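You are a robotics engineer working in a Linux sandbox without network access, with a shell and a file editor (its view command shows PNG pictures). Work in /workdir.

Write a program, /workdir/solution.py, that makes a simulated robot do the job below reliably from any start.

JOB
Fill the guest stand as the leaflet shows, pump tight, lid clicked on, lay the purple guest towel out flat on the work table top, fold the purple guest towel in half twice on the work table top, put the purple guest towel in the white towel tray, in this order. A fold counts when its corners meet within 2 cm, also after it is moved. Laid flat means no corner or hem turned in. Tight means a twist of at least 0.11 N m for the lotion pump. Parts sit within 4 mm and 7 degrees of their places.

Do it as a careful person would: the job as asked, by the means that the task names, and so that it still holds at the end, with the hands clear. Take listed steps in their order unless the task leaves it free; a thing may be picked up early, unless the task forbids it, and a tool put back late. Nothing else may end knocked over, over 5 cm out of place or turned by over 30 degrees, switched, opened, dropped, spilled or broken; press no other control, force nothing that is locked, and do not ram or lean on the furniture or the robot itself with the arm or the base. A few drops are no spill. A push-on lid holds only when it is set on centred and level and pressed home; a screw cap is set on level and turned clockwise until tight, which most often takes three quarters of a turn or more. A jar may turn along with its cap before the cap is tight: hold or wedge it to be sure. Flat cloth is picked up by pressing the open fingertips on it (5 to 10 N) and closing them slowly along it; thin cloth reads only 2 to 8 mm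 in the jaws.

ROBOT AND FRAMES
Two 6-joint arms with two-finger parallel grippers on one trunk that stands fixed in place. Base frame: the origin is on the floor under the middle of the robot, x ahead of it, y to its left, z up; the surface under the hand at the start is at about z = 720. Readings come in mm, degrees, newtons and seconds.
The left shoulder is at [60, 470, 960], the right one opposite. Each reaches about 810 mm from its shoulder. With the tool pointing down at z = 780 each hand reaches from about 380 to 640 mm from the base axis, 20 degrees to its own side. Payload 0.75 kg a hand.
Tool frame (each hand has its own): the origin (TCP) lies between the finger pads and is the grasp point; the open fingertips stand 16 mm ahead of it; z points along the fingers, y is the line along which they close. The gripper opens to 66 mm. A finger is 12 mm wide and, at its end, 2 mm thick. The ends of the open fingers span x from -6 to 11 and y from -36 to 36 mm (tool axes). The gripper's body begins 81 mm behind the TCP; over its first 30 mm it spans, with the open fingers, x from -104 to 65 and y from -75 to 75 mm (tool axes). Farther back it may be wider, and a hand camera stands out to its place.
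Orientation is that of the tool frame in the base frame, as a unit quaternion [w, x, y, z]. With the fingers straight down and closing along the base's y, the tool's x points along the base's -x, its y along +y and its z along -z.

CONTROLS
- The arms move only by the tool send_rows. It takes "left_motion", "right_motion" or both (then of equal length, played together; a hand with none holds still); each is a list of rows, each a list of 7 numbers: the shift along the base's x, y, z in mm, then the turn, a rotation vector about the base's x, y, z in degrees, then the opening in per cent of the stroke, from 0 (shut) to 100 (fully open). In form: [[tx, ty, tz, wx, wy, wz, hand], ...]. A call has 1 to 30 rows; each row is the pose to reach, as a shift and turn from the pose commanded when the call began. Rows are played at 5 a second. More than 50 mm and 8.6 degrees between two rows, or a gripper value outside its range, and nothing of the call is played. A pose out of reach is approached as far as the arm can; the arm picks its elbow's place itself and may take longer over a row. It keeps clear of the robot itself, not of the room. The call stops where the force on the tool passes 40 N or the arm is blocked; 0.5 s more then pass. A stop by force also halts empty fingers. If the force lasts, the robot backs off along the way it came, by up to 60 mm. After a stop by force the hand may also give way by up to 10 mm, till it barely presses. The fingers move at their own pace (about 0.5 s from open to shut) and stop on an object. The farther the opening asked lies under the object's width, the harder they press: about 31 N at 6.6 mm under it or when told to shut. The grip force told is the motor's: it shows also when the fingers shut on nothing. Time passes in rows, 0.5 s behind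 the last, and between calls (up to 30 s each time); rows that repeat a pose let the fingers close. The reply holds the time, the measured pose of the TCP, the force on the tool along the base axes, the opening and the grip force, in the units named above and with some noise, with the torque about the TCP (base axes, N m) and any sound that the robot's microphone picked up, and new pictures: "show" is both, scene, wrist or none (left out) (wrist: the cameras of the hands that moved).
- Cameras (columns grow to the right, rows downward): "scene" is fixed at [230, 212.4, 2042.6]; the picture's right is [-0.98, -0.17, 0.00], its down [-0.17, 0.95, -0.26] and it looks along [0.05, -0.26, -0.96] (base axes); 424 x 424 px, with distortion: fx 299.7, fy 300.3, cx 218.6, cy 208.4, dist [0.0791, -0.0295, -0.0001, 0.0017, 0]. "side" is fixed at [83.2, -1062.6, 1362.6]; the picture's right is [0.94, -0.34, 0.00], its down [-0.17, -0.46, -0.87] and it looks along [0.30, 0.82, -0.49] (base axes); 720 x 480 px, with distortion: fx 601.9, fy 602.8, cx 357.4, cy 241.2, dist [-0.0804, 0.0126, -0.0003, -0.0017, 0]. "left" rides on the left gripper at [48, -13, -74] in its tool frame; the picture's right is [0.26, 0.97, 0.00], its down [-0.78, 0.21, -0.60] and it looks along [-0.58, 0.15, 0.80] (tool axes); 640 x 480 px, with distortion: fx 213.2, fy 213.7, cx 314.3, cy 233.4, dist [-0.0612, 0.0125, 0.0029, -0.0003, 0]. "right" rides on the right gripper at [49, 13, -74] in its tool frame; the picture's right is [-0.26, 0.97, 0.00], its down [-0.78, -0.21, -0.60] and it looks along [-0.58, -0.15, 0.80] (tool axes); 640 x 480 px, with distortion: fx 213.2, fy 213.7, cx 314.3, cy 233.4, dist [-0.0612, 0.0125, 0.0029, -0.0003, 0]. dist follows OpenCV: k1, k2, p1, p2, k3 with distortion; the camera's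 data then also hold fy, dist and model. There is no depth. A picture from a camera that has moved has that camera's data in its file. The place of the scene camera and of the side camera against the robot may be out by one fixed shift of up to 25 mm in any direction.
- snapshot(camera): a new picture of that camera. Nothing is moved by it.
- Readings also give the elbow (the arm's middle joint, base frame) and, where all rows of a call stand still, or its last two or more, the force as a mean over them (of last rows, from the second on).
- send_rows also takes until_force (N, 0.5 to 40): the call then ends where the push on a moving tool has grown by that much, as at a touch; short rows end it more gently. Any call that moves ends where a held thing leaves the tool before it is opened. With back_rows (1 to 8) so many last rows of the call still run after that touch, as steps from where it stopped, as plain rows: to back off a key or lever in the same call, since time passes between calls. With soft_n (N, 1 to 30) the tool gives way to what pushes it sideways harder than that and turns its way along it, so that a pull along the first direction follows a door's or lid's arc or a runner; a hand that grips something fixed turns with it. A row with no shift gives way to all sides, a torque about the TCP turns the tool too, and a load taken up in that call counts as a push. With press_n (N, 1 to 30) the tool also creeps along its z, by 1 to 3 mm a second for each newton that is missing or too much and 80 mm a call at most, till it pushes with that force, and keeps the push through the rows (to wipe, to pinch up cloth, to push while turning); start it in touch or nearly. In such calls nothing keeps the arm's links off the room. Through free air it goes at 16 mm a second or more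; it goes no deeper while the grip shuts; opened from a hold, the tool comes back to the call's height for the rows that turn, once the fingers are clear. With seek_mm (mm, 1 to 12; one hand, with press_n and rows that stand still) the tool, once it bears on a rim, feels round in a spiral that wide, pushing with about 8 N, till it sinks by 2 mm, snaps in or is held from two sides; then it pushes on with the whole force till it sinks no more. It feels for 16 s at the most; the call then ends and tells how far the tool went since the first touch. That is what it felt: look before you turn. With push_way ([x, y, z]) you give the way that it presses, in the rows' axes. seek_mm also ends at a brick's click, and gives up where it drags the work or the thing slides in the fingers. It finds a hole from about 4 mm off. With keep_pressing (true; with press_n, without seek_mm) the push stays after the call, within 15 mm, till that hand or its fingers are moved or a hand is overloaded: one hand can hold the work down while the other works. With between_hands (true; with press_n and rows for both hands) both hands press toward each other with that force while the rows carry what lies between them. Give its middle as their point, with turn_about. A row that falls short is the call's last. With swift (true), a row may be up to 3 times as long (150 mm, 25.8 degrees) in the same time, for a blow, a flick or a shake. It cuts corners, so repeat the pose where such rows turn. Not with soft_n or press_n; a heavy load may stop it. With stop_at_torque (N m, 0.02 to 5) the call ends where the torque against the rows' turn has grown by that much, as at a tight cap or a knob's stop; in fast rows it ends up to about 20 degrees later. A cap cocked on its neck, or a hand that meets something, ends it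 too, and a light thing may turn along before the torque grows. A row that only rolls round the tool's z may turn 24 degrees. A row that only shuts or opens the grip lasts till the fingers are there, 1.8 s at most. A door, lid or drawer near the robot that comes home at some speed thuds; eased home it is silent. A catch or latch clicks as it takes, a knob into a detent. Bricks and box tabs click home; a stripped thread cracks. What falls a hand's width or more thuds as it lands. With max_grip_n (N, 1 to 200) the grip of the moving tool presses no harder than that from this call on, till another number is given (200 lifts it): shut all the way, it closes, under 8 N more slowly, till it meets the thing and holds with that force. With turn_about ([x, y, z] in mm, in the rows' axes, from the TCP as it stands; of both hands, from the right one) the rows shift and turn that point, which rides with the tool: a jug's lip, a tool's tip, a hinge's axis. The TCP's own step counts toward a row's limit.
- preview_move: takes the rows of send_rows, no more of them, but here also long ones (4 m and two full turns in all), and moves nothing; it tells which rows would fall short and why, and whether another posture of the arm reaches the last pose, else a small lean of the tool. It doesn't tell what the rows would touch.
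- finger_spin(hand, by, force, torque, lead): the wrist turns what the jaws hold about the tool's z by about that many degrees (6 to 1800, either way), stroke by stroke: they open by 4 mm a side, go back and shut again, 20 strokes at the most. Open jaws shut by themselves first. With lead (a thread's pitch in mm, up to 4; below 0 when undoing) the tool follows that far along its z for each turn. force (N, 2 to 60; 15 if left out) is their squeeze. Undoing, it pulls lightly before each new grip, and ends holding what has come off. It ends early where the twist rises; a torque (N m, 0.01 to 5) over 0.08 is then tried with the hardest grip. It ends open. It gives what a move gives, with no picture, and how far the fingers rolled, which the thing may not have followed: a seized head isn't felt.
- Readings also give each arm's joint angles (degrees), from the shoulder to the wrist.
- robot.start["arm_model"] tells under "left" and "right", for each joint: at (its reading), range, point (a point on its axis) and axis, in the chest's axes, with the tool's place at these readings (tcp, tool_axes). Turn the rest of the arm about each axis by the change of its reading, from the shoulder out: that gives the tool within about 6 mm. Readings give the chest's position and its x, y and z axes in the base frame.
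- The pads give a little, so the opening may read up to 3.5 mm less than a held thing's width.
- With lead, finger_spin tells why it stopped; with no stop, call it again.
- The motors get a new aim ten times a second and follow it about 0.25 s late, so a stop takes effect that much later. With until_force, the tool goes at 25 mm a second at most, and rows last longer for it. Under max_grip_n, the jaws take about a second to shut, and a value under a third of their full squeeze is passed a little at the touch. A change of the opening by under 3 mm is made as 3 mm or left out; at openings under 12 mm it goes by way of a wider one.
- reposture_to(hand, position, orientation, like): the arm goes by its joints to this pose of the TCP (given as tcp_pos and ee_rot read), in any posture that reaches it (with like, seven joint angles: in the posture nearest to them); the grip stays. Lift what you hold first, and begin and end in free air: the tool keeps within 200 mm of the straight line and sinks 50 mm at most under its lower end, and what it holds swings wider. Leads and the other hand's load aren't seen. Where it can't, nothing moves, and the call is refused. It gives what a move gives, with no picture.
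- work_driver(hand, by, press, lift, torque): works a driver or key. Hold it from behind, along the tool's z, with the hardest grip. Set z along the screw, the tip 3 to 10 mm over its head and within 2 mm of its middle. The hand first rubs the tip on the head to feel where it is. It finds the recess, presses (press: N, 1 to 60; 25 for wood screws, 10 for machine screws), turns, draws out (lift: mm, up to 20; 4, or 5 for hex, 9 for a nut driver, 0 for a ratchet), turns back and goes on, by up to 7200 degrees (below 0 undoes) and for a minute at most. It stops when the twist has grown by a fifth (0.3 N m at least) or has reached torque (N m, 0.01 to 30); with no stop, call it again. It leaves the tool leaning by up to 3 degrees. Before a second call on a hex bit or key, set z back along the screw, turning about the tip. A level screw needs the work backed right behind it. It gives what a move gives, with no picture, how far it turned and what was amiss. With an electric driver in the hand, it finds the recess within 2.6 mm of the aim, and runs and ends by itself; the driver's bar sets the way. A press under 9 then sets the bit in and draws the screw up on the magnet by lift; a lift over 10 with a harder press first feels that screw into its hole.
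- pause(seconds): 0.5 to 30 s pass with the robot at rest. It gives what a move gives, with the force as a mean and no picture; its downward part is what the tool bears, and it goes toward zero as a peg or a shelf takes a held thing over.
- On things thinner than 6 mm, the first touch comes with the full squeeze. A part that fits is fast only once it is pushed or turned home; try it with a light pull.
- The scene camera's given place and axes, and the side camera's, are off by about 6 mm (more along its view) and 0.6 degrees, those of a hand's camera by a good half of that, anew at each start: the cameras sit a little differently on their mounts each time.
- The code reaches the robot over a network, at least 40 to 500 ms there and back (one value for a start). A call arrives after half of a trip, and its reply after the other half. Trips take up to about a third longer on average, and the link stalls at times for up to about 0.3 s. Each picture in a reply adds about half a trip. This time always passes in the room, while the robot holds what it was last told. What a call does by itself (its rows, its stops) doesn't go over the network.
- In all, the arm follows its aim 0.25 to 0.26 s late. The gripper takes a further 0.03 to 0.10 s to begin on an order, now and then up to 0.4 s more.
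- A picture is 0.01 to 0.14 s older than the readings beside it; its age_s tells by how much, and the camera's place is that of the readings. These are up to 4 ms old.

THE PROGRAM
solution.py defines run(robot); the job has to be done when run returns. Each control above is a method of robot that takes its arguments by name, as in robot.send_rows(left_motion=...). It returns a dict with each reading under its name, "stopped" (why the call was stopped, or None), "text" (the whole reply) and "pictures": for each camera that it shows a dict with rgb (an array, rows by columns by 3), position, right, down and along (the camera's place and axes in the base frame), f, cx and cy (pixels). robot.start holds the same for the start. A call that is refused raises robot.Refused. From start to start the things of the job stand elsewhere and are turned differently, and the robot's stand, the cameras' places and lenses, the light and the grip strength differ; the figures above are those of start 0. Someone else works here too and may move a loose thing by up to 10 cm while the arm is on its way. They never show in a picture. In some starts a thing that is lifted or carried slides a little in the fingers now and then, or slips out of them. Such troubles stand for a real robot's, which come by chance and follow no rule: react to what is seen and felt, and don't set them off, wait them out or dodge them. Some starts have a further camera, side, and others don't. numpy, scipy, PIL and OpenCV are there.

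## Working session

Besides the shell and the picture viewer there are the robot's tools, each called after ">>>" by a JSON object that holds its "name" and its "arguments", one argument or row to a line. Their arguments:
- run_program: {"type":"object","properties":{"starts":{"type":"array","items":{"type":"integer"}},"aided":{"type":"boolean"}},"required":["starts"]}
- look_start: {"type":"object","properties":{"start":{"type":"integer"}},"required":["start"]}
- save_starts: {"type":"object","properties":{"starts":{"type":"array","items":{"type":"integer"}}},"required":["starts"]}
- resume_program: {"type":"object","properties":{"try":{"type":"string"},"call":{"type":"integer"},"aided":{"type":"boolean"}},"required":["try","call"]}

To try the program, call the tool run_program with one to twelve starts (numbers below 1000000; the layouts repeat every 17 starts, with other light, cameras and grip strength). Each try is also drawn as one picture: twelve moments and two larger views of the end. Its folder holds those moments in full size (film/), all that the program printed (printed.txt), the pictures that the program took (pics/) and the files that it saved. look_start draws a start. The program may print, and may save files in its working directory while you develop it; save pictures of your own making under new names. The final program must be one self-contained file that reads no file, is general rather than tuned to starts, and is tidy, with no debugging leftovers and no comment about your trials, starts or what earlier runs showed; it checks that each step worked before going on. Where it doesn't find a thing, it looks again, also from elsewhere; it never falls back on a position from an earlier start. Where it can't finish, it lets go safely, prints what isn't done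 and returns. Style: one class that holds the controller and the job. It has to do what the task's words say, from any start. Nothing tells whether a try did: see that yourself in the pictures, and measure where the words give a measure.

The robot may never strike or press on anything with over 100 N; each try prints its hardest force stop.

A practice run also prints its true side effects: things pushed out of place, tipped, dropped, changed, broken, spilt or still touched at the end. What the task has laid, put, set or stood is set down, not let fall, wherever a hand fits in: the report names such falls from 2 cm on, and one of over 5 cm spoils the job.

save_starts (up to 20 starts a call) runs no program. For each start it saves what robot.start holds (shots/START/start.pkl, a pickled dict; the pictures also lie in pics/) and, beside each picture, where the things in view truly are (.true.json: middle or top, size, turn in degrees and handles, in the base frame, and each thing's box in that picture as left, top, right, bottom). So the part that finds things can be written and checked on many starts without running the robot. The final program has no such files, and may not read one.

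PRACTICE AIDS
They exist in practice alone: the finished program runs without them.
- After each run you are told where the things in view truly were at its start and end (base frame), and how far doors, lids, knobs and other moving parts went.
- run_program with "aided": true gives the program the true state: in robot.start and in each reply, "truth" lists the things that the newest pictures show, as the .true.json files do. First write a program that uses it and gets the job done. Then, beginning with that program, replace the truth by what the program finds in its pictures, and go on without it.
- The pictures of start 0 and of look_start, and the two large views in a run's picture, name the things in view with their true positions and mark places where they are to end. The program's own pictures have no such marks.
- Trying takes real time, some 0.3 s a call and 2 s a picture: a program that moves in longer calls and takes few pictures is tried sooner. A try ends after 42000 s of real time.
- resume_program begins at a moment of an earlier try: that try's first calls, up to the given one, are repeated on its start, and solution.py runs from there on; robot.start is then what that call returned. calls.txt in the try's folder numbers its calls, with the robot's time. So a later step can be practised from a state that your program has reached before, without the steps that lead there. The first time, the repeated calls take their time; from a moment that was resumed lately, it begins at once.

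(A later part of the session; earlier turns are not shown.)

```bash
cd /workdir/dev && cat things.py job_base.py
```

```text
# ---------------------------------------------------------------- the round things

DARKER, LIGHTER = (-1, 0, 0), (1, 0, 0)

# grip: (width, height of the fingertips); solids: (radius, foot, top); rings: (radius, height, side that shows, change of Lab outward);
# skin: change of Lab across the silhouette; spots: (radius, height) where the tint is found.
THINGS = {
    'mug': SimpleNamespace(
        grip=(51.0, 52.0), solids=[(25.5, 0, 75)], skin=(0, 0.9, -0.4), tint=(-0.75, 0.34), spots=[(24, 75), (18, 75)],
        rings=[(25.9, 75, 'all', (-0.6, 0.8, 0)), (22.6, 75, 'all', LIGHTER), (25.5, 0, 'near', (0, 0.9, -0.4))]),
    'flask': SimpleNamespace(
        grip=(42.0, 40.0), solids=[(21, 0, 57), (9, 64, 76)], skin=(0, -1, 0), tint=(0.1, 0.72), spots=[(17, 60), (12, 64), (7, 76)],
        rings=[(4.5, 76, 'all', LIGHTER), (21, 57, 'far', (0, -1, 0)), (21, 0, 'near', (0, -1, 0))]),
    'pot': SimpleNamespace(
        grip=(46.0, 21.0), solids=[(23, 0, 40)], skin=DARKER, tint=(-0.28, 0.44), spots=[(22, 40), (7, 34)],
        rings=[(23, 40, 'all', DARKER), (19.9, 40, 'all', LIGHTER), (23, 0, 'near', DARKER)]),
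    'dish': SimpleNamespace(
        grip=(58.0, 15.0), solids=[(29, 14, 28), (21.7, 0, 14)], skin=DARKER, tint=(-0.19, 0.35), spots=[(27, 28), (18, 22), (8, 22)],
        rings=[(29, 28, 'far', DARKER), (25.5, 28, 'all', LIGHTER), (28.7, 14, 'near', DARKER)]),
    'soap': SimpleNamespace(
        grip=(43.0, 10.0), solids=[(21.5, 2, 20)], skin=(-0.5, -0.85, 0), tint=(-0.03, 0.4), spots=[(17, 22), (8, 22)],
        rings=[(21.5, 20, 'far', (-0.5, -0.85, 0)), (21.5, 2, 'near', (-0.5, -0.85, 0))]),
    'lid': SimpleNamespace(
        grip=(13.0, 13.5), solids=[(26, 0, 12), (6.5, 12, 24)], skin=(-0.7, 0, -0.7), tint=(-0.06, 0.05), spots=[(22, 12), (14, 12)],
        rings=[(26, 12, 'far', (-0.7, 0, -0.7)), (26, 0, 'near', (-0.7, 0, -0.7)), (6.5, 24, 'near', DARKER)]),
    'pump': SimpleNamespace(
        grip=(26.6, 35.0), solids=[(13.3, 33, 47.5), (8.5, 55, 65)], skin=(0, 0, -1), tint=(0.0, -0.15), spots=[(5, 65), (11, 47.5)],
        rings=[(13.3, 47.5, 'far', (0, 0, -1)), (12.6, 33, 'near', (0, 0, -1)), (8.5, 65, 'all', (0, 0, 0))]),
}
PUMP_FOOT = 2.0      # the tip of the pump's tube stands this far over the tray's floor
NOZZLE = (25.0, 60.0)
FIXTURES = {'socket': [(9.5, 24, 50)], 'holder': [(9, 0, 45)], 'brush': [(7, 0, 125), (14, 125, 155)]}
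BULK = {name: (max(s[0] for s in thing.solids), max(s[2] for s in thing.solids)) for name, thing in THINGS.items()}
BULK.update(pump=(14, 65), brush=(10, 155))


def blocked(points, eye, cylinders):
    """Which points are hidden from eye by upright cylinders (x, y, radius, foot, top)."""
    way, hidden = eye - points, np.zeros(len(points), bool)
    rise = np.where(np.abs(way[:, 2]) < 1e-6, 1e-6, way[:, 2])
    for x, y, radius, foot, top in cylinders:
        low, high = np.sort([(foot + 0.5 - points[:, 2]) / rise, (top - 0.5 - points[:, 2]) / rise], axis=0).clip(0, 1)
        out = points[:, :2] - [x, y]
        nearest = np.clip(-(out * way[:, :2]).sum(1) / (way[:, :2] ** 2).sum(1).clip(1e-6), low, high)
        hidden |= (high > low) & (np.linalg.norm(out + nearest[:, None] * way[:, :2], axis=1) < radius - 0.5)
    return hidden


def round_outline(thing, eye):
    """Chords of a round thing's edges that show from eye, in its own frame, and their contrasts."""
    parts = []
    for radius, height, side, contrast in thing.rings:
        chords = ring((0, 0, height), radius, int(12 + 1.5 * radius))
        near = ((eye - chords[:, 0])[:, :2] * chords[:, 0, :2]).sum(1) > 0
        parts.append((chords[{'all': near | ~near, 'near': near, 'far': ~near}[side]], contrast))
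    distance, bearing = np.hypot(*eye[:2]), np.arctan2(eye[1], eye[0])
    for radius, foot, top in thing.solids:
        if distance > radius + 3:
            for sign, ends in ((-1, (top, foot)), (1, (foot, top))):
                a = bearing + sign * np.arccos(radius / distance)
                line = [np.array([radius * np.cos(a), radius * np.sin(a), z]) for z in ends]
                parts.append((stroke(*line, int(2 + (top - foot) * distance / np.linalg.norm(eye) / 3)), thing.skin))
    chords = np.concatenate([c for c, _ in parts])
    contrast = np.concatenate([np.tile(k, (len(c), 1)) for c, k in parts]).astype(float)
    shown = ~blocked(chords[:, 0], eye, [(0, 0, *solid) for solid in thing.solids])
    return chords[shown], contrast[shown]


def tint_likeness(view, tint, width=(0.16, 0.2)):
    return np.exp(-0.5 * (((view.tint[..., :2] - np.float32(tint)) / np.float32(width)) ** 2).sum(2))


def tint_share(thing, view, pose):
    """How well the tint at the spots of a thing at pose agrees with its own."""
    spots = apply(pose, np.concatenate([ring((0, 0, z), r, 12)[:, 0] for r, z in thing.spots]))
    pixels = project(view.pic, view.cam, spots)
    shown = sample(1 - view.hidden, pixels, cv2.BORDER_CONSTANT) > 0
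    return sample(tint_likeness(view, thing.tint), pixels)[shown].sum() / max(shown.sum(), 6)


def round_guesses(thing, view, feet, count=3):
    """Of the places feet, those where the picture looks most like the thing: (score, place) each."""
    clear = (1 - view.hidden).astype(np.float32)

    def mean_at(image, places, points):
        pixels = project(view.pic, view.cam, places[:, None] + points)
        weight = sample(clear, pixels, cv2.BORDER_CONSTANT)
        return sample(image, pixels), weight / np.maximum(weight.sum(1, keepdims=True), 0.6 * len(points))

    spots = np.concatenate([ring((0, 0, z), r, 8)[:, 0] for r, z in thing.spots])
    colour = np.prod(mean_at(tint_likeness(view, thing.tint), feet, spots), axis=0).sum(1)
    feet, colour = feet[colour > 0.25], colour[colour > 0.25]
    if not len(feet):
        return []
    radius, height, _, contrast = max(thing.rings, key=lambda r: r[:2])
    image = view.lab @ np.float32(contrast)
    inner, weight = mean_at(image, feet, ring((0, 0, height), radius - 1.7, 20)[:, 0])
    outer, _ = mean_at(image, feet, ring((0, 0, height), radius + 2.3, 20)[:, 0])
    score, found = colour * (np.tanh((outer - inner) / 10) * weight).sum(1), []
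    while len(found) < count and score.max() > 0.08:
        found.append((score.max(), feet[score.argmax()]))
        score = np.where(np.linalg.norm(feet - found[-1][1], axis=1) < 8, 0, score)
    return found


def fit_round(thing, view, pose, spread, others=(), reaches=(9, 6, 4, 2.5)):
    """Fit a round thing near pose; spread is the covariance of its shift and turn, or their deviations.

    Gives the pose, its covariance, and the share of its visible outline that lies on edges."""
    eye = view.cam[:3, 3]
    chords, contrast = round_outline(thing, apply(inverse(pose), eye))
    free = ~blocked(apply(pose, chords[:, 0]), eye, others)
    x, cov, seen, miss = fit_edges(view.lab, lambda x: project(view.pic, view.cam, apply(nudged(pose, x), chords)),
                                   lambda x, c: (free & (sample(view.hidden, c[:, 0]) == 0), contrast),
                                   np.zeros(6), spread, reaches)
    return nudged(pose, x), cov, (miss < 1.0).sum() / max(seen.sum(), 0.5 * len(chords))


# ---------------------------------------------------------------- room for the hand

def hand_boxes(hand, opening):
    """Boxes, as lowest and highest corners in the tool frame, that hold the fingers, the body and the cameras."""
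    side = 1 if hand == 'right' else -1
    boxes = [((-32, -76, -112), (32, 76, -68)), ((-106, -25, -140), (0, 25, -79)), ((-40, -40, -220), (40, 40, -112)),
             ((20, 13 * side - 27, -125), (70, 13 * side + 27, -58))]
    for back, front, inner, outer, low, high in ((-6, 11, 0, 4.5, 8, 16), (-9, 12, 0, 8.5, 0, 8), (-14, 16, 1.5, 17, -20, 0),
                                                 (-23, 22, 3.5, 27, -45, -20), (-27, 27, 6, 29, -70, -45)):
        boxes += [((back, opening / 2 + inner, low), (front, opening / 2 + outer, high)),
                  ((back, -opening / 2 - outer, low), (front, -opening / 2 - inner, high))]
    return np.array(boxes, float)


def surface_of(cylinders):
    """Points on upright cylinders (x, y, radius, foot, top)."""
    rings = [ring((x, y, z), radius, 16)[:, 0] for x, y, radius, foot, top in cylinders
             for z in np.linspace(foot, top, int(2 + (top - foot) / 12))]
    return np.concatenate(rings + [ring((x, y, top), radius / 2, 6)[:, 0] for x, y, radius, _, top in cylinders])


def room_between(boxes, pose, points):
    """The least distance from the points, and from the table, to boxes that are given in the frame pose."""
    local = apply(inverse(pose), points)[:, None]
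    beyond = np.maximum(boxes[:, 0] - local, local - boxes[:, 1])
    distance = np.linalg.norm(beyond.clip(0), axis=2) + beyond.max(2).clip(None, 0)
    lowest = (boxes[:4] * pose[2, :3]).min(1).sum(1).min() + pose[2, 3]
    return min(distance.min(), lowest - TABLE)


# ---------------------------------------------------------------- the job

class Trouble(Exception):
    """A step that could not be done."""


class Slipped(Trouble):
    """The load is no longer in the fingers."""


class Job:
    """Drives both arms, keeps an estimate of where they and the things are, and does the job.

    The estimate is a Kalman filter. Per arm it holds six joint offsets, a shift and a small error
    that changes with posture; per board (the stand and the trays) its place and turn on the table."""

    DRIFT = np.array([1.0, 1.0, 1.0, 0.25, 0.25, 0.25])

    def __init__(self, robot):
        self.robot, self.reply = robot, robot.start
        self.arm = {hand: arm_of(robot.start, hand) for hand in HANDS}
        self.q = {hand: self.arm[hand]['at'] for hand in HANDS}
        self.opening = {hand: STROKE for hand in HANDS}
        self.part = {'left': np.arange(15), 'right': 15 + np.arange(15)}
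        self.part.update({name: 30 + 3 * k + np.arange(3) for k, name in enumerate(BOARDS)})
        self.state, self.cov = np.zeros(39), np.eye(39)
        self.known, self.empty = set(), {'dish', 'flask', 'mug', 'socket'}
        self.table = {hand: np.array([200.0, 160, 100]) for hand in HANDS}
        self.trail = {hand: TRAIL.copy() for hand in HANDS}
        self.trail_cov = {hand: TRAIL_SPREAD[:, None] ** 2 * np.eye(4) for hand in HANDS}
        self.aim, self.stands, self.load, self.in_hand = {}, {}, None, None
        self.mount, self.fresh = {}, dict(robot.start['pictures'])
        for hand in HANDS:
            self.first_guess(hand)
            self.take(robot.start, hand)
            self.lose_aim(hand)
            self.fit_mount(hand, robot.start['pictures'][hand])

    # ------------------------------------------------------------ where the hands are

    def first_guess(self, hand):
        """The joints may be off by degrees, but over the table the tool's place is off by millimetres only."""
        arm = self.arm[hand]
        q, _ = arm_joints(arm, frame([440, 250 if hand == 'left' else -300, 820], tool_axes()), arm['at'], 30)
        mix = np.eye(15)
        mix[6:9, :6] = -arm_pose(arm, q)[1][:3]
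        spread = np.r_[[1.8] * 6, [3.5] * 3, self.DRIFT]
        self.cov[np.ix_(self.part[hand], self.part[hand])] = mix @ np.diag(spread ** 2) @ mix.T

    def reading(self, hand):
        w, x, y, z = self.reply[hand + '_ee_rot']
        return frame(self.reply[hand + '_tcp_pos'], Rotation.from_quat([x, y, z, w]).as_matrix())

    def take(self, reply, hand):
        self.reply = reply
        q, _ = arm_joints(self.arm[hand], self.reading(hand), np.array(reply[hand + '_joint angles'])[JOINTS])
        kept, drift = np.exp(-np.linalg.norm(q - self.q[hand]) / 60), self.part[hand][9:]
        self.state[drift] *= kept
        self.cov[drift] *= kept
        self.cov[:, drift] *= kept
        self.cov[drift, drift] += (1 - kept ** 2) * self.DRIFT ** 2
        self.trail_cov[hand][:, 0, 0] += 0.002 * (kept < 0.999) + 0.25 * (1 - kept) ** 2
        self.q[hand] = q

    def error_rows(self, hand, q):
        """The rows that give, from the state, how far the tool lies from its reading at q."""
        rows = np.zeros((6, len(self.state)))
        rows[:, self.part[hand]] = np.c_[arm_pose(self.arm[hand], q)[1], np.eye(6, 3), np.eye(6)]
        return rows

    def pose(self, hand):
        """Where the tool truly is."""
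        return nudged(arm_pose(self.arm[hand], self.q[hand])[0], self.error_rows(hand, self.q[hand]) @ self.state)

    def joints_for(self, hand, goal, q=None):
        """The readings at which the tool truly is at goal, and the room they leave to their limits."""
        q = self.q[hand] if q is None else q
        for _ in range(2):
            error = self.error_rows(hand, q) @ self.state
            q, room = arm_joints(self.arm[hand], nudged(goal, -error), q)
        return q, room

    def gap(self, hand):
        return self.reply[hand + '_opening']

    # ------------------------------------------------------------ moving

    def call(self, control, **arguments):
        reply = getattr(self.robot, control)(**arguments)
        self.fresh = dict(reply.get('pictures') or {})
        for hand in HANDS:
            self.take(reply, hand)
        return reply

    def glide(self, paths, openings=None, speed=150.0, show=False, touch=False, **options):
        """Move hands through lists of true poses, together; returns why the robot stopped, or None.

        While a joint moves it is commanded ahead by as much as it trails, which is learnt on the way.
        With touch the path may end inside something, which the soft arm then presses on."""
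        paths = {hand: [self.pose(hand)] + list(np.reshape(path, (-1, 4, 4))) for hand, path in paths.items()}
        legs = np.array([[offset(b, a) for a, b in zip(path, path[1:])] for path in paths.values()])
        legs = np.maximum(np.linalg.norm(legs[..., :3], axis=2) / speed, np.linalg.norm(legs[..., 3:], axis=2) / 27)
        knots = np.r_[0, np.cumsum(legs.max(0) + 1e-3)]
        count = int(np.ceil(5 * knots[-1] + min(2.0, 10 * knots[-1])))
        pace = np.minimum(np.minimum(np.arange(count) + 1, count - np.arange(count)), 3.0)
        times = knots[-1] * np.cumsum(pace) / pace.sum()
        commands, ends, sizes = {}, {}, dict(self.opening)
        for hand, path in paths.items():
            q, way, aims = self.q[hand], np.zeros(6), [self.aim[hand]]
            for pose in along_path(path, knots, times):
                before, q = q, self.joints_for(hand, pose, q)[0]
                way = np.clip(way + (q - before) / 0.08, -1, 1)
                aims.append(self.aim_for(hand, q, way))
            ends[hand] = aims[-1], way, self.aim_for(hand, q, 0 * way)
            commands[hand] = [arm_pose(self.arm[hand], aim)[0] for aim in aims + [ends[hand][2]]]
        self.opening.update(openings or {})
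        for rows in np.array_split(np.arange(1, count + 2), count // 28 + 1):
            motions = {}
            for hand in paths:
                size = np.interp(rows, [0, count], [sizes[hand], self.opening[hand]]) * 100 / STROKE
                motions[hand + '_motion'] = self.rows_for([commands[hand][k] for k in np.r_[rows[0] - 1, rows]], size)
            reply = self.call('send_rows', show='wrist' if show and rows[-1] > count else 'none', **motions, **options)
            if reply['stopped']:
                self.lose_aim(*paths)
                return reply['stopped']
        for hand, (aim, way, self.aim[hand]) in ends.items():
            if not touch:
                self.learn_trail(hand, aim, way)
        return None

    def aim_for(self, hand, q, way):
        """The command under which the joints come to q, moving this way."""
        return q + (trail_terms(self.arm[hand], q, way) * self.trail[hand]).sum(1)

    def learn_trail(self, hand, aim, way):
        terms, cov = trail_terms(self.arm[hand], self.q[hand], way), self.trail_cov[hand]
        for j in np.flatnonzero(np.abs(way) > 0.99):
            gain = cov[j] @ terms[j] / (terms[j] @ cov[j] @ terms[j] + 0.14 ** 2)
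            self.trail[hand][j] += gain * np.clip(aim[j] - self.q[hand][j] - terms[j] @ self.trail[hand][j], -1.5, 1.5)
            cov[j] -= np.outer(gain, terms[j] @ cov[j])

    def lose_aim(self, *hands):
        """The robot has chosen the command itself; take it to lie where the arm rests."""
        for hand in hands:
            self.aim[hand] = self.aim_for(hand, self.q[hand], np.zeros(6))
            self.trail_cov[hand][:, 0, 0] += TRAIL_SPREAD[:, 0] ** 2

    @staticmethod
    def rows_for(poses, sizes):
        """Rows that lead from the first pose through the others, within the limits on a row's length and turn."""
        rows, last = [], poses[0]
        for pose, size in zip(poses[1:], sizes):
            step = offset(pose, last)
            last = nudged(last, step / max(1.0, np.linalg.norm(step[:3]) / 49, np.linalg.norm(step[3:]) / 8.4))
            rows.append([*offset(last, poses[0]).tolist(), float(size)])
        return rows

    def move(self, hand, path, opening=None, **options):
        return self.glide({hand: path}, None if opening is None else {hand: opening}, **options)

    def settle(self, hand, goal, within=0.6, tries=4):
        """Correct the hand until it is at goal."""
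        for _ in range(tries):
            error = offset(goal, self.pose(hand))
            if np.linalg.norm(error * [1, 1, 0.5, 1, 1, 0.5]) < within:
                break
            self.move(hand, goal, speed=40)

    def grip(self, openings, rows=3, **options):
        """Change the hands' openings over so many rows, with the arms still."""
        motions = {hand + '_motion': [[0.0] * 6 + [float(s) * 100 / STROKE]
                                      for s in np.r_[np.linspace(self.opening[hand], size, rows + 1)[1:], size]]
                   for hand, size in openings.items()}
        self.opening.update(openings)
        return self.call('send_rows', **motions, **options)

    # ------------------------------------------------------------ looking

    def fit_mount(self, hand, pic):
        """Find the camera's true place on the hand from the edges of the fingers."""
        given, edges = inverse(self.reading(hand)) @ camera_pose(pic), finger_edges(self.gap(hand))
        dark = np.ones(len(edges), bool), np.tile([-1.0, 0, 0], (len(edges), 1))
        change = fit_edges(lab_image(pic['rgb']), lambda x: project(pic, nudged(given, x), edges), lambda x, c: dark,
                           np.zeros(6), [2.5] * 3 + [0.3] * 3, [24, 14, 8, 4, 2])[0]
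        self.mount[hand] = nudged(given, change)

    def look(self, hand):
        """A view from the hand's camera, with the estimate brought up to date from the boards in it."""
        pic = self.fresh.pop(hand, None) or self.robot.snapshot(camera=hand)['pictures'][hand]
        view = SimpleNamespace(pic=pic, lab=lab_image(pic['rgb']), cam=self.pose(hand) @ self.mount[hand],
                               hidden=finger_mask(pic, self.mount[hand], self.gap(hand)), hand=hand, fitted={})
        colour = table_colour(pic, view.cam, view.hidden)
        if colour is not None:
            self.table[hand] = colour
        view.tint = tint_of(pic['rgb'], self.table[hand])
        view.covered = view.hidden | self.load_mask(view)
        for name in sorted(self.known):
            self.sight(view, name)
        return view

    def board(self, name):
        return board_pose(self.state[self.part[name]])

    def fit_board(self, view, name, state, cov):
        """Fit a board's outline in a view; gives the new state and covariance, and the share of edges found."""
        rows = np.r_[self.error_rows(view.hand, self.q[view.hand]), np.eye(len(state))[self.part[name]]]
        start, spread = rows @ state, rows @ cov @ rows.T
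        read = arm_pose(self.arm[view.hand], self.q[view.hand])[0]

        def camera(x):
            return inverse(board_pose(x[6:])) @ nudged(read, x[:6]) @ self.mount[view.hand]

        chords, contrast = board_outline(name, camera(start)[:3, 3], self.empty)
        pixels = project(view.pic, camera(start), chords[:, 0])
        free = ~blocked(apply(board_pose(start[6:]), chords[:, 0]), view.cam[:3, 3], self.cylinders()) & \
            (np.linalg.norm(chords[:, 0] - camera(start)[:3, 3], axis=1) < 480)
        shown = free & (sample(1 - view.covered, pixels, cv2.BORDER_CONSTANT) > 0)
        if shown.sum() < 30:
            return state, cov, None
        doubt = np.sqrt(sum((project(view.pic, camera(start + 0.1 * e), chords[shown, 0]) - pixels[shown]) ** 2
                            for e in np.linalg.cholesky(spread).T).sum(1)) / 0.1
        reaches = [r for r in (30, 20, 12, 8) if r < 4 * np.median(doubt)] + [5, 3]
        x, left, seen, miss = fit_edges(view.lab, lambda x: project(view.pic, camera(x), chords),
                                        lambda x, c: (free & (sample(view.covered, c[:, 0]) == 0), contrast),
                                        start, spread, reaches)
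        if seen.sum() < 30:
            return state, cov, None
        gain = cov @ rows.T @ np.linalg.inv(spread)
        return state + gain @ (x - start), cov - gain @ (spread - left) @ gain.T, (miss[seen] < 1.0).mean()

    def adopt(self, view, state, cov):
        self.state, self.cov = state, (cov + cov.T) / 2
        view.cam = self.pose(view.hand) @ self.mount[view.hand]

    def sight(self, view, name):
        state, cov, share = self.fit_board(view, name, self.state, self.cov)
        view.fitted[name] = share
        if share is not None and share > 0.5:
            self.adopt(view, state, cov)

    def find_board(self, view, name):
        """Search a view for a board, wherever it stands; tells whether it was found."""
        part, fits = self.part[name], []
        for guess in board_guesses(name, view):
            state, cov = self.state.copy(), self.cov.copy()
            state[part], cov[part], cov[:, part] = guess, 0, 0
            cov[part, part] = np.array([20.0, 20.0, 6.0]) ** 2
            fits.append(self.fit_board(view, name, state, cov))
        state, cov, share = max(fits, key=lambda fit: fit[2] or 0)
        view.fitted[name] = share
        if (share or 0) < 0.6:
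            return False
        self.adopt(view, state, cov)
        self.known.add(name)
        return True
```

```bash
cd /workdir/dev && cat job_stand.py
```

```text
    # ------------------------------------------------------------ where the things are

    def where(self, name):
        """The middle of a thing's foot."""
        board, point = self.stands[name]
        return apply(self.board(board), point)

    def note(self, name, point):
        board = 'stand' if self.over('stand', point) else 'blue tray'
        self.stands[name] = board, apply(inverse(self.board(board)), point)

    def over(self, board, points, margin=0.0):
        return (np.abs(apply(inverse(self.board(board)), points)[..., :2]) < np.add(BOARDS[board][:2], margin)).all(-1)

    def ground(self, points):
        """The height of what a thing would stand on at these points."""
        return TABLE + np.where(self.over('stand', points), STAND_TOP, np.where(self.over('blue tray', points), TRAY_FLOOR, 0))

    def cylinders(self, skip=()):
        """All that stands about, as upright cylinders (x, y, radius, foot, top)."""
        out = []
        for name in self.stands:
            if name not in skip and name != self.load:
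                x, y, z = self.where(name)
                solids = THINGS[name].solids if name in THINGS else FIXTURES[name]
                out += [(x, y, radius, z + foot, z + top) for radius, foot, top in solids]
        return out

    def load_mask(self, view):
        """Where the thing in the hand hides the room."""
        mask = np.zeros_like(view.hidden)
        if self.load in THINGS and view.hand == 'right':
            for radius, foot, top in THINGS[self.load].solids:
                points = apply(self.in_hand, surface_of([(0, 0, radius + 1.5, foot, top)]))
                pixels = project(view.pic, self.mount['right'], points)
                cv2.fillConvexPoly(mask, cv2.convexHull(np.round(pixels).astype(np.int32)), 1)
        return mask

    def check(self, name, view, foot=None):
        """Fit a standing thing near foot, or near where it was; gives its foot and how well it fits."""
        foot = self.where(name) if foot is None else foot
        pose, _, share = fit_round(THINGS[name], view, frame(foot), [4, 4, 0.6, 0.2, 0.2, 0.1], self.cylinders([name]))
        return pose[:3, 3], share * (tint_share(THINGS[name], view, pose) > 0.3)

    def search(self, name, view, middle, span):
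        """Search a view for a standing thing within span of middle; tells whether it was found."""
        steps = np.arange(-span, span, 3.0)
        feet = np.stack(np.meshgrid(middle[0] + steps, middle[1] + steps, TABLE), -1).reshape(-1, 3)
        feet[:, 2] = self.ground(feet) + PUMP_FOOT * (name == 'pump')
        for x, y, radius, _, _ in self.cylinders([name, 'holder']):
            feet = feet[np.hypot(feet[:, 0] - x, feet[:, 1] - y) > radius + THINGS[name].solids[0][0] - 6]
        if name == 'pump':
            feet = feet[self.over('blue tray', feet, -10)]
        fits = [(score, *self.check(name, view, foot)) for score, foot in round_guesses(THINGS[name], view, feet, 5)]
        _, foot, share = max(fits, key=lambda fit: fit[2] + 0.5 * fit[0], default=(0, None, 0))
        if share > 0.45:
            self.note(name, foot)
        return share > 0.45

    def look_down(self, hand, point, height=270.0, heading=0.0):
        """Take a view from over point."""
        for lean, back in ((-10, 0), (0, 30), (10, 70), (25, 130), (35, 200)):
            spot = np.r_[point[:2], TABLE + height] - back * turn([0, 0, heading])[:, 0]
            goal = tool_at(spot, tool_axes(heading, lean), self.mount[hand][:3, 3])
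            if self.room_in_joints(hand, goal) > 2 and goal[0, 3] > PEDESTAL[0] + 20:
                break
        self.travel(hand, goal, STROKE, show=True)
        return self.look(hand)

    def views_of(self, hand, point):
        """Views of a place, from one side after another."""
        for x, y, height, heading in ((0, 0, 270, 0), (-20, -40, 290, 30), (-20, 50, 290, -30), (50, 0, 340, 0), (0, 0, 230, 60)):
            yield self.look_down(hand, np.add(point[:2], [x, y]), height, heading)

    def locate_board(self, hand, name, point):
        self.known.discard(name)
        if not any(self.find_board(view, name) for view in self.views_of(hand, point)):
            raise Trouble(f'the {name} was not found')

    def locate(self, name, point, span=130):
        self.stands.pop(name, None)
        if not any(self.search(name, view, point, span) for view in self.views_of('right', point)):
            raise Trouble(f'the {name} was not found')

    def survey(self):
        """Find the tray, the stand and all that is to go onto it."""
        view = self.look('right')
        for name, ahead in (('blue tray', 0), ('stand', 150)):
            if not self.find_board(view, name):
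                self.locate_board('right', name, self.pose('right')[:2, 3] + [ahead, 0])
        self.note('socket', apply(self.board('stand'), SOCKET * [1, 1, 0]))
        for board, names in (('stand', ['lid']), ('blue tray', ['mug', 'flask', 'soap', 'dish', 'pot', 'pump'])):
            view = self.look_down('right', self.board(board)[:3, 3])
            for name in [name for name in names if not self.search(name, view, self.board(board)[:3, 3], 130)]:
                self.locate(name, self.board(board)[:3, 3], 220)
        self.note('holder', self.where('pump') - [0, 0, PUMP_FOOT])

    # ------------------------------------------------------------ keeping clear

    def room_in_joints(self, hand, goal):
        """How far, in degrees, the joints stay from their limits with the tool at goal; negative if out of reach."""
        out = goal[:2, 3] - 200 * goal[:2, 2] - self.arm[hand]['points'][0][:2]
        bearing, heading = np.degrees(np.arctan2(out[1], out[0])), np.degrees(np.arctan2(-goal[0, 1], goal[1, 1]))
        return self.joints_for(hand, goal, np.array([-bearing, 25, 80, 0, 70, wrap(heading - bearing)]))[1]

    def obstacles(self, skip=()):
        points = [[(PEDESTAL[0] - back, y, z) for y in range(-650, 650, 20)
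                   for back, z in ((0, PEDESTAL[1]), (0, PEDESTAL[1] - 25), (25, PEDESTAL[1]), (50, PEDESTAL[1]))]]
        if self.cylinders(skip):
            points.append(surface_of(self.cylinders(skip)))
        if 'stand' in self.known:
            points.append(apply(self.board('stand'), [(x, y, STAND_TOP) for x in range(-66, 67, 22) for y in range(-105, 106, 21)]))
        return np.concatenate(points)

    def room(self, hand, pose, opening, points, with_load=False):
        """The least distance of the hand, and of its load if asked, from the points."""
        points = points[np.linalg.norm(points - pose[:3, 3], axis=1) < 240]
        if not len(points):
            return 100.0
        room = room_between(hand_boxes(hand, opening), pose, points)
        if with_load and hand == 'right' and self.load:
            local = apply(inverse(pose @ self.in_hand), points)
            radius, length = BULK[self.load]
            beyond = np.c_[np.hypot(local[:, 0], local[:, 1]) - radius, -local[:, 2], local[:, 2] - length]
            room = min(room, np.linalg.norm(beyond.clip(0), axis=1).min())
        return room

    def travel(self, hand, goal, opening=None, **options):
        """Go up, across and down to goal, no higher than is needed to clear everything."""
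        start, points = self.pose(hand), self.obstacles()
        size = max(self.gap(hand), opening or 0)
        steps = int(2 + np.abs(offset(goal, start) / [15, 15, 1e3, 10, 10, 10]).max())
        for height in np.arange(min(start[2, 3], goal[2, 3]), 1100, 8.0):
            tops = [lifted(pose, max(0, height - pose[2, 3])) for pose in (start, goal)]
            way = self.way_round(hand, *tops)
            poses = along_path(way, np.linspace(0, 1, len(way)), np.linspace(0, 1, steps + 1))
            if min(self.room(hand, pose, size, points, True) for pose in poses) > 9:
                break
        stopped = self.move(hand, way + [goal], opening, **options)
        if stopped:
            self.move(hand, lifted(self.pose(hand), 40))
            raise Trouble(f'the {hand} arm was stopped: {stopped}')

    def way_round(self, hand, start, goal):
        """Poses from start to goal that turn the hand the way round which its wrist allows."""
        ends = []
        for pose in (start, goal):
            out = pose[:2, 3] - 200 * pose[:2, 2] - self.arm[hand]['points'][0][:2]
            bearing = np.degrees(np.arctan2(out[1], out[0]))
            ends.append(bearing + wrap(np.degrees(np.arctan2(-pose[0, 1], pose[1, 1])) - bearing))
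        unturned = frame(goal[:3, 3], turn([0, 0, ends[0] - ends[1]]) @ goal[:3, :3])
        shares = np.linspace(0, 1, 2 + int(abs(ends[1] - ends[0]) / 45))
        return [frame(pose[:3, 3], turn([0, 0, share * (ends[1] - ends[0])]) @ pose[:3, :3])
                for pose, share in zip(along_path([start, unturned], [0, 1], shares), shares)]

    def roomiest(self, poses, opening, skip, rise=60.0):
        """Of (cost, pose) pairs for the right hand, the reachable pose with most room, at and above it."""
        points = self.obstacles(skip)
        rooms = [min(self.room('right', lifted(pose, up), opening, points) for up in (0, 15, 30)) for _, pose in poses]
        for k in np.argsort([cost - min(room, 14) for room, (cost, _) in zip(rooms, poses)]):
            if rooms[k] > 0 and all(self.room_in_joints('right', lifted(poses[k][1], up)) > 3 for up in (-5, rise)):
                return poses[k][1]
        raise Trouble('there is no room for the hand')

    # ------------------------------------------------------------ picking up and setting down

    def lean_for(self, point):
        """How far the tool has to lean outward to reach point with ease."""
        return next((lean for lean in (0, 8, 16, 24) if self.room_in_joints('right', tool_at(point, tool_axes(10, lean))) > 7), 30)

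    def pick(self, name, goal, headings=range(-120, 121, 15)):
        """Take a standing thing between the fingers and lift it a little, held so that it can be set down at goal."""
        thing = THINGS[name]
        (width, height), top = thing.grip, max(solid[2] for solid in thing.solids)
        opening = min(STROKE, max(width + 16, 36))
        for _ in range(5):
            foot = self.where(name)
            lean = max(self.lean_for(point + [0, 0, height]) for point in (foot, goal))
            grasp = self.roomiest([(abs(heading) / 30, tool_at(foot + [0, 0, height], tool_axes(heading, lean), PAD))
                                   for heading in headings], opening, [name, 'holder'])
            self.travel('right', lifted(grasp, top - height + 30), opening, show=True)
            for rise in (top - height + 8, 0):
                seen, share = self.check(name, self.look('right'))
                if share < 0.4 or np.linalg.norm(seen - foot) > 8:
                    break
                self.note(name, seen)
                grasp = tool_at(np.r_[seen[:2], foot[2] + height], grasp[:3, :3], PAD)
                if rise:
                    self.move('right', lifted(grasp, rise), speed=60, show=True)
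            else:
                self.settle('right', lifted(grasp, top - height + 8), 1.5)
                if not self.move('right', grasp, speed=40, until_force=12) and self.close_on(name, grasp):
                    return
                self.grip({'right': opening})
            self.move('right', lifted(self.pose('right'), top - height + 10))
            self.locate(name, foot)
        raise Trouble(f'the {name} could not be picked up')

    def close_on(self, name, grasp):
        width = THINGS[name].grip[0]
        self.settle('right', grasp, 1.5, 2)
        self.grip({'right': max(0.0, width - 12)}, 5)
        if abs(self.gap('right') + 1.5 - width) > 4:
            return False
        self.in_hand = inverse(self.pose('right')) @ frame(self.where(name))
        self.in_hand[1, 3] *= 0.3
        self.load = name
        return True

    def see_load(self, view):
        """Measure how the load lies in the fingers; tells whether it was seen there."""
        tool, (width, height) = self.pose('right'), THINGS[self.load].grip
        if self.gap('right') < width - 6:
            return False
        pose, axes = tool @ self.in_hand, tool[:3, :3]
        lever = np.eye(6)
        lever[:3, 3:] = np.radians(np.cross(np.eye(3), -height * pose[:3, 2])).T
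        mix = lever @ np.kron(np.eye(2), axes) * [2.5, 0.8, 2.5, 1.0, 3.0, 0.2]
        pose, _, share = fit_round(THINGS[self.load], view, pose, mix @ mix.T)
        if share > 0.35:
            self.in_hand = inverse(tool) @ pose
        return share > 0.35

    def holding(self, foot, heading):
        """The tool pose in which the load stands upright with its foot at foot."""
        axes = tool_axes(heading)
        up = axes @ self.in_hand[:3, 2]
        tilt = np.cross(up, [0, 0, 1])
        return tool_at(foot, turn(unit(tilt) * np.degrees(np.arccos(min(1.0, up[2])))) @ axes, self.in_hand[:3, 3])

    def load_foot(self):
        return (self.pose('right') @ self.in_hand)[:3, 3]

    def align(self, target, heading, within):
        """Bring the load's foot to target(), by sight."""
        for _ in range(6):
            if not self.see_load(self.look('right')):
                raise Slipped(f'the {self.load} slipped')
            goal, miss = self.holding(target(), heading), self.load_foot() - target()
            if np.hypot(*miss[:2]) < within and abs(miss[2]) < 2 and np.abs(offset(goal, self.pose('right'))[3:]).max() < 1:
                break
            self.move('right', nudged(goal, np.r_[miss * 0.15, 0, 0, 0]), speed=40, show=True)
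        say('  aligned', _, miss)

    def carry(self, target, rise, skip=(), headings=range(-120, 121, 15)):
        """Carry the load until its foot hovers by rise over target; gives the hand's heading."""
        poses = [(abs(heading) / 30, self.holding(target, heading)) for heading in headings]
        best = self.roomiest(poses, min(STROKE, self.gap('right') + 14), skip, rise + 25)
        self.travel('right', lifted(best, rise), speed=100, show=True)
        return next(heading for heading, (_, pose) in zip(headings, poses) if pose is best)

    def lower(self, foot, heading):
        """Lower the load toward foot, with the soft arm as a spring; gives how far above it the load has stayed."""
        self.move('right', self.holding(foot, heading), speed=25, touch=True)
        return self.load_foot()[2] - foot[2]

    def insert(self, seat, depth, heading, within=0.7):
        """Lower the load onto seat(), which lies by depth under the rim that it has to pass."""
        for _ in range(8):
            self.align(lambda: seat() + [0, 0, depth + 4], heading, within)
            entry = min(depth + 2, 8)
            left = self.lower(seat() + [0, 0, depth - entry], heading)
            say('  lowered', left, self.load_foot() - seat(), self.reply['right_force'])
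            if left < entry - 3:
                left = self.lower(np.r_[self.load_foot()[:2], seat()[2] - 3], heading)
                say('  seated', left, self.load_foot() - seat(), self.reply['right_force'])
                if left < 6:
                    return
            self.move('right', self.holding(seat() + [0, 0, depth + 5], heading), speed=40, show=True)
        raise Trouble(f'the {self.load} would not go into its place')

    def let_go(self):
        """Open the fingers and draw the hand up clear of the load."""
        name, top = self.load, BULK[self.load][1]
        self.move('right', self.pose('right'))
        self.note(name, self.load_foot())
        self.load = None
        self.grip({'right': min(STROKE, self.gap('right') + 14)}, 4)
        tips = apply(self.pose('right'), TIP)[2]
        self.move('right', lifted(self.pose('right'), self.where(name)[2] + top + 15 - tips), speed=70, show=True)

    # ------------------------------------------------------------ filling the stand

    def place_of(self, name):
        """Where the foot of a thing belongs."""
        well, height = PLACES[name]
        return apply(self.board('stand'), [*WELLS[well][:2], STAND_TOP - WELL_DEPTH + height])

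    def seat(self, name):
        """Stand a thing in its well."""
        self.pick(name, self.place_of(name))
        heading = self.carry(self.place_of(name), WELL_DEPTH + 12)
        self.insert(lambda: self.place_of(name), WELL_DEPTH, heading)
        self.empty.discard(name)
        self.let_go()
        say('check', self.check(name, self.look('right'), self.place_of(name)), self.place_of(name))

    def park(self, name):
        """Set a thing aside on the emptiest spot of the tray."""
        spots = apply(self.board('blue tray'), [(x, y, TRAY_FLOOR) for x in range(-20, 49, 4) for y in range(-72, 73, 4)])
        spot = max(spots, key=lambda p: min(np.hypot(p[0] - x, p[1] - y) - r for x, y, r, _, _ in self.cylinders([name])))
        self.pick(name, spot)
        heading = self.carry(spot, 12)
        self.align(lambda: spot + [0, 0, 6], heading, 3)
        say('  parked', self.lower(spot - [0, 0, 4], heading))
        self.let_go()

    def lay_soap(self):
        self.pick('soap', self.place_of('soap'))
        heading = self.carry(self.place_of('soap'), 22, ['dish'])
        self.insert(lambda: self.place_of('soap'), 8, heading, 1.2)
        self.let_go()

    def close_pot(self):
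        self.pick('lid', self.place_of('lid'))
        heading = self.carry(self.place_of('lid'), 22, ['pot'])
        self.align(lambda: self.place_of('lid') + [0, 0, 12], heading, 0.7)
        say('  lid', self.lower(self.place_of('lid') + [0, 0, 1], heading), self.load_foot() - self.place_of('lid'), self.reply['right_force'])
        for force in (8, 18, 28):
            self.move('right', self.pose('right'))
            reply = self.call('send_rows', right_motion=[[0.0] * 6 + [self.opening['right'] * 100 / STROKE]] * 12, press_n=force, push_way=[0, 0, -1])
            self.lose_aim('right')
            say('  press', force, self.load_foot() - self.place_of('lid'), extra(reply), rel(self.robot, 'lid'))
        self.let_go()

    def nozzle_bearing(self, view, pose):
        """Which way the nozzle of the pump at pose points, in degrees about its axis."""
        angles = np.arange(-180, 180, 3.0)
        gold = view.lab[..., 2] * (1 - view.hidden)

        def level(side):
            points = [apply(frame(axes=turn([0, 0, a])), [(r, side, NOZZLE[1]) for r in range(15, 24, 2)]) for a in angles]
            return sample(gold, project(view.pic, view.cam, apply(pose, points))).mean(1)

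        return angles[np.argmax(level(0) - np.maximum(level(-5), level(5)))]

    def screw_pump(self):
        view = self.look_down('right', self.where('pump'), 220)
        nozzle = self.nozzle_bearing(view, frame(self.where('pump')))
        say('nozzle', nozzle)
        self.pick('pump', self.place_of('pump'), [wrap(nozzle, 180)])
        self.move('right', lifted(self.pose('right'), 56), speed=40)
        heading = self.carry(self.place_of('pump'), 60, ['flask'], [150, 135, 120, 90, 60, 30, 0][:1])
        self.align(lambda: self.place_of('pump') + [0, 0, 48], heading, 0.8)
        for z in (30, 14, 0):
            say('  pump', z, self.lower(self.place_of('pump') + [0, 0, z], heading), self.load_foot() - self.place_of('pump'), self.reply['right_force'], rel(self.robot, 'pump'))
        for stroke_ in range(3):
            for k in range(6):
                self.move('right', self.pose('right'))
                foot = np.r_[self.place_of('pump')[:2], self.load_foot()[2]]
                stopped = self.move('right', [self.holding(foot, heading - a) for a in (15, 30, 45)], press_n=15, push_way=[0, 0, -1], stop_at_torque=0.16, show=True)
                self.lose_aim('right')
                heading = np.degrees(np.arctan2(-self.pose('right')[0, 1], self.pose('right')[1, 1]))
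                say('  turn', round(heading), self.load_foot() - self.place_of('pump'), self.reply['right_force'], np.array(self.reply['right_wrist_torque']) * 100, extra(self.reply), rel(self.robot, 'pump'), rel(self.robot, 'flask'))
                if stopped:
                    break
            if stopped:
                break
            self.grip({'right': 60})
            heading += 270
            self.move('right', self.way_round('right', self.pose('right'), self.holding(foot, heading)))
            self.grip({'right': 0}, 5)
        self.let_go()
```

>>> {"name": "run_program", "arguments": {
  "starts": [0,3],
  "aided": true
}}

```text
start 0: the program ran to its end; ended at 74 s after 42 calls; force stops 0; side effects: guest bottle is still touched; picture: runs/011_start0/film.png
truly, at the start (base frame, mm): guest stand middle [510.0, -390.0, 745.0], turned -90.0 degrees; round soap dish middle [369.0, -325.0, 739.0], turned -94.0 degrees; round rose soap middle [304.0, -321.0, 736.0], turned -94.0 degrees; tooth mug middle [365.0, -398.0, 763.0], turned -94.0 degrees; guest toothbrush middle [263.0, -408.0, 736.0], turned -4.0 degrees; lotion flask middle [301.0, -378.0, 763.0], turned -94.0 degrees; cotton wool pot middle [302.0, -439.0, 745.0], turned -94.0 degrees; lotion pump middle [351.0, -479.0, 759.0], turned -94.0 degrees; wooden pot lid middle [478.0, -442.0, 756.0], turned -90.0 degrees; purple guest towel middle [426.0, -70.0, 739.0], its own corners [[344.0, 19.0, 724.0], [419.0, -93.0, 723.0], [344.0, -180.0, 723.0], [556.0, -42.0, 723.0]], 30% lying open; work table top top [600.0, -38.0, 720.0], turned -90.0 degrees; guest towel tray top [456.0, 278.0, 725.0], turned -85.0 degrees; toiletries tray middle [317.0, -397.0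, 745.0], turned -94.0 degrees; white towel tray middle [456.0, 278.0, 735.0], turned -85.0 degrees
truly, at the end (base frame, mm): guest stand middle [510.0, -390.0, 745.0], turned -90.0 degrees; round soap dish middle [369.0, -325.0, 739.0], turned -94.0 degrees; round rose soap middle [304.0, -321.0, 736.0], turned -94.0 degrees; tooth mug middle [539.0, -393.0, 768.0], turned -95.0 degrees; guest toothbrush middle [263.0, -408.0, 736.0], turned -4.0 degrees; lotion flask middle [540.0, -321.0, 787.0], turned -74.0 degrees; cotton wool pot middle [302.0, -439.0, 745.0], turned -94.0 degrees; lotion pump middle [351.0, -479.0, 759.0], turned -94.0 degrees; wooden pot lid middle [478.0, -442.0, 756.0], turned -90.0 degrees; purple guest towel middle [426.0, -70.0, 739.0], its own corners [[344.0, 19.0, 724.0], [419.0, -93.0, 723.0], [344.0, -180.0, 723.0], [556.0, -42.0, 723.0]], 30% lying open; work table top top [600.0, -38.0, 720.0], turned -90.0 degrees; guest towel tray top [456.0, 278.0, 725.0], turned -85.0 degrees; toiletries tray middle [317.0, -397.0, 745.0], turned -94.0 degrees; guest stand leaflet middle [872.0, -249.0, 853.0], turned -94.0 degrees; white towel tray middle [456.0, 278.0, 735.0], turned -85.0 degrees
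CRASH Slipped('the flask slipped')

start 3: the program ran to its end; ended at 109 s after 58 calls; force stops 0; side effects: guest bottle is still touched; picture: runs/011_start3/film.png
truly, at the start (base frame, mm): guest stand middle [510.0, -340.0, 745.0], turned -90.0 degrees; round soap dish middle [367.0, -277.0, 739.0], turned -89.0 degrees; round rose soap middle [302.0, -278.0, 736.0], turned -89.0 degrees; tooth mug middle [369.0, -350.0, 763.0], turned -89.0 degrees; guest toothbrush middle [268.0, -369.0, 736.0], turned 1.0 degrees; lotion flask middle [304.0, -335.0, 763.0], turned -89.0 degrees; cotton wool pot middle [310.0, -396.0, 745.0], turned -89.0 degrees; lotion pump middle [362.0, -432.0, 759.0], turned -89.0 degrees; wooden pot lid middle [478.0, -392.0, 756.0], turned -90.0 degrees; purple guest towel middle [426.0, -20.0, 739.0], its own corners [[344.0, 69.0, 724.0], [419.0, -43.0, 723.0], [344.0, -130.0, 723.0], [556.0, 8.0, 723.0]], 30% lying open; work table top top [600.0, 12.0, 720.0], turned -90.0 degrees; guest towel tray top [449.0, 334.0, 725.0], turned -99.0 degrees; toiletries tray middle [321.0, -353.0, 745.0], turned -89.0 degrees; white towel tray middle [449.0, 334.0, 735.0], turned -99.0 degrees
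truly, at the end (base frame, mm): guest stand middle [510.0, -340.0, 745.0], turned -90.0 degrees; round soap dish middle [367.0, -277.0, 739.0], turned -89.0 degrees; round rose soap middle [302.0, -278.0, 736.0], turned -89.0 degrees; tooth mug middle [538.0, -342.0, 768.0], turned -88.0 degrees; guest toothbrush middle [268.0, -369.0, 736.0], turned 1.0 degrees; lotion flask middle [540.0, -268.0, 784.0], turned 15.0 degrees; cotton wool pot middle [310.0, -396.0, 745.0], turned -89.0 degrees; lotion pump middle [362.0, -432.0, 759.0], turned -89.0 degrees; wooden pot lid middle [478.0, -392.0, 756.0], turned -90.0 degrees; purple guest towel middle [426.0, -20.0, 739.0], its own corners [[344.0, 69.0, 724.0], [419.0, -43.0, 723.0], [344.0, -130.0, 723.0], [556.0, 8.0, 723.0]], 30% lying open; work table top top [600.0, 12.0, 720.0], turned -90.0 degrees; guest towel tray top [449.0, 334.0, 725.0], turned -99.0 degrees; toiletries tray middle [321.0, -353.0, 745.0], turned -89.0 degrees; guest stand leaflet middle [865.0, -203.0, 853.0], turned -96.0 degrees; white towel tray middle [449.0, 334.0, 735.0], turned -99.0 degrees
CRASH Trouble('the flask would not go into its place')
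```

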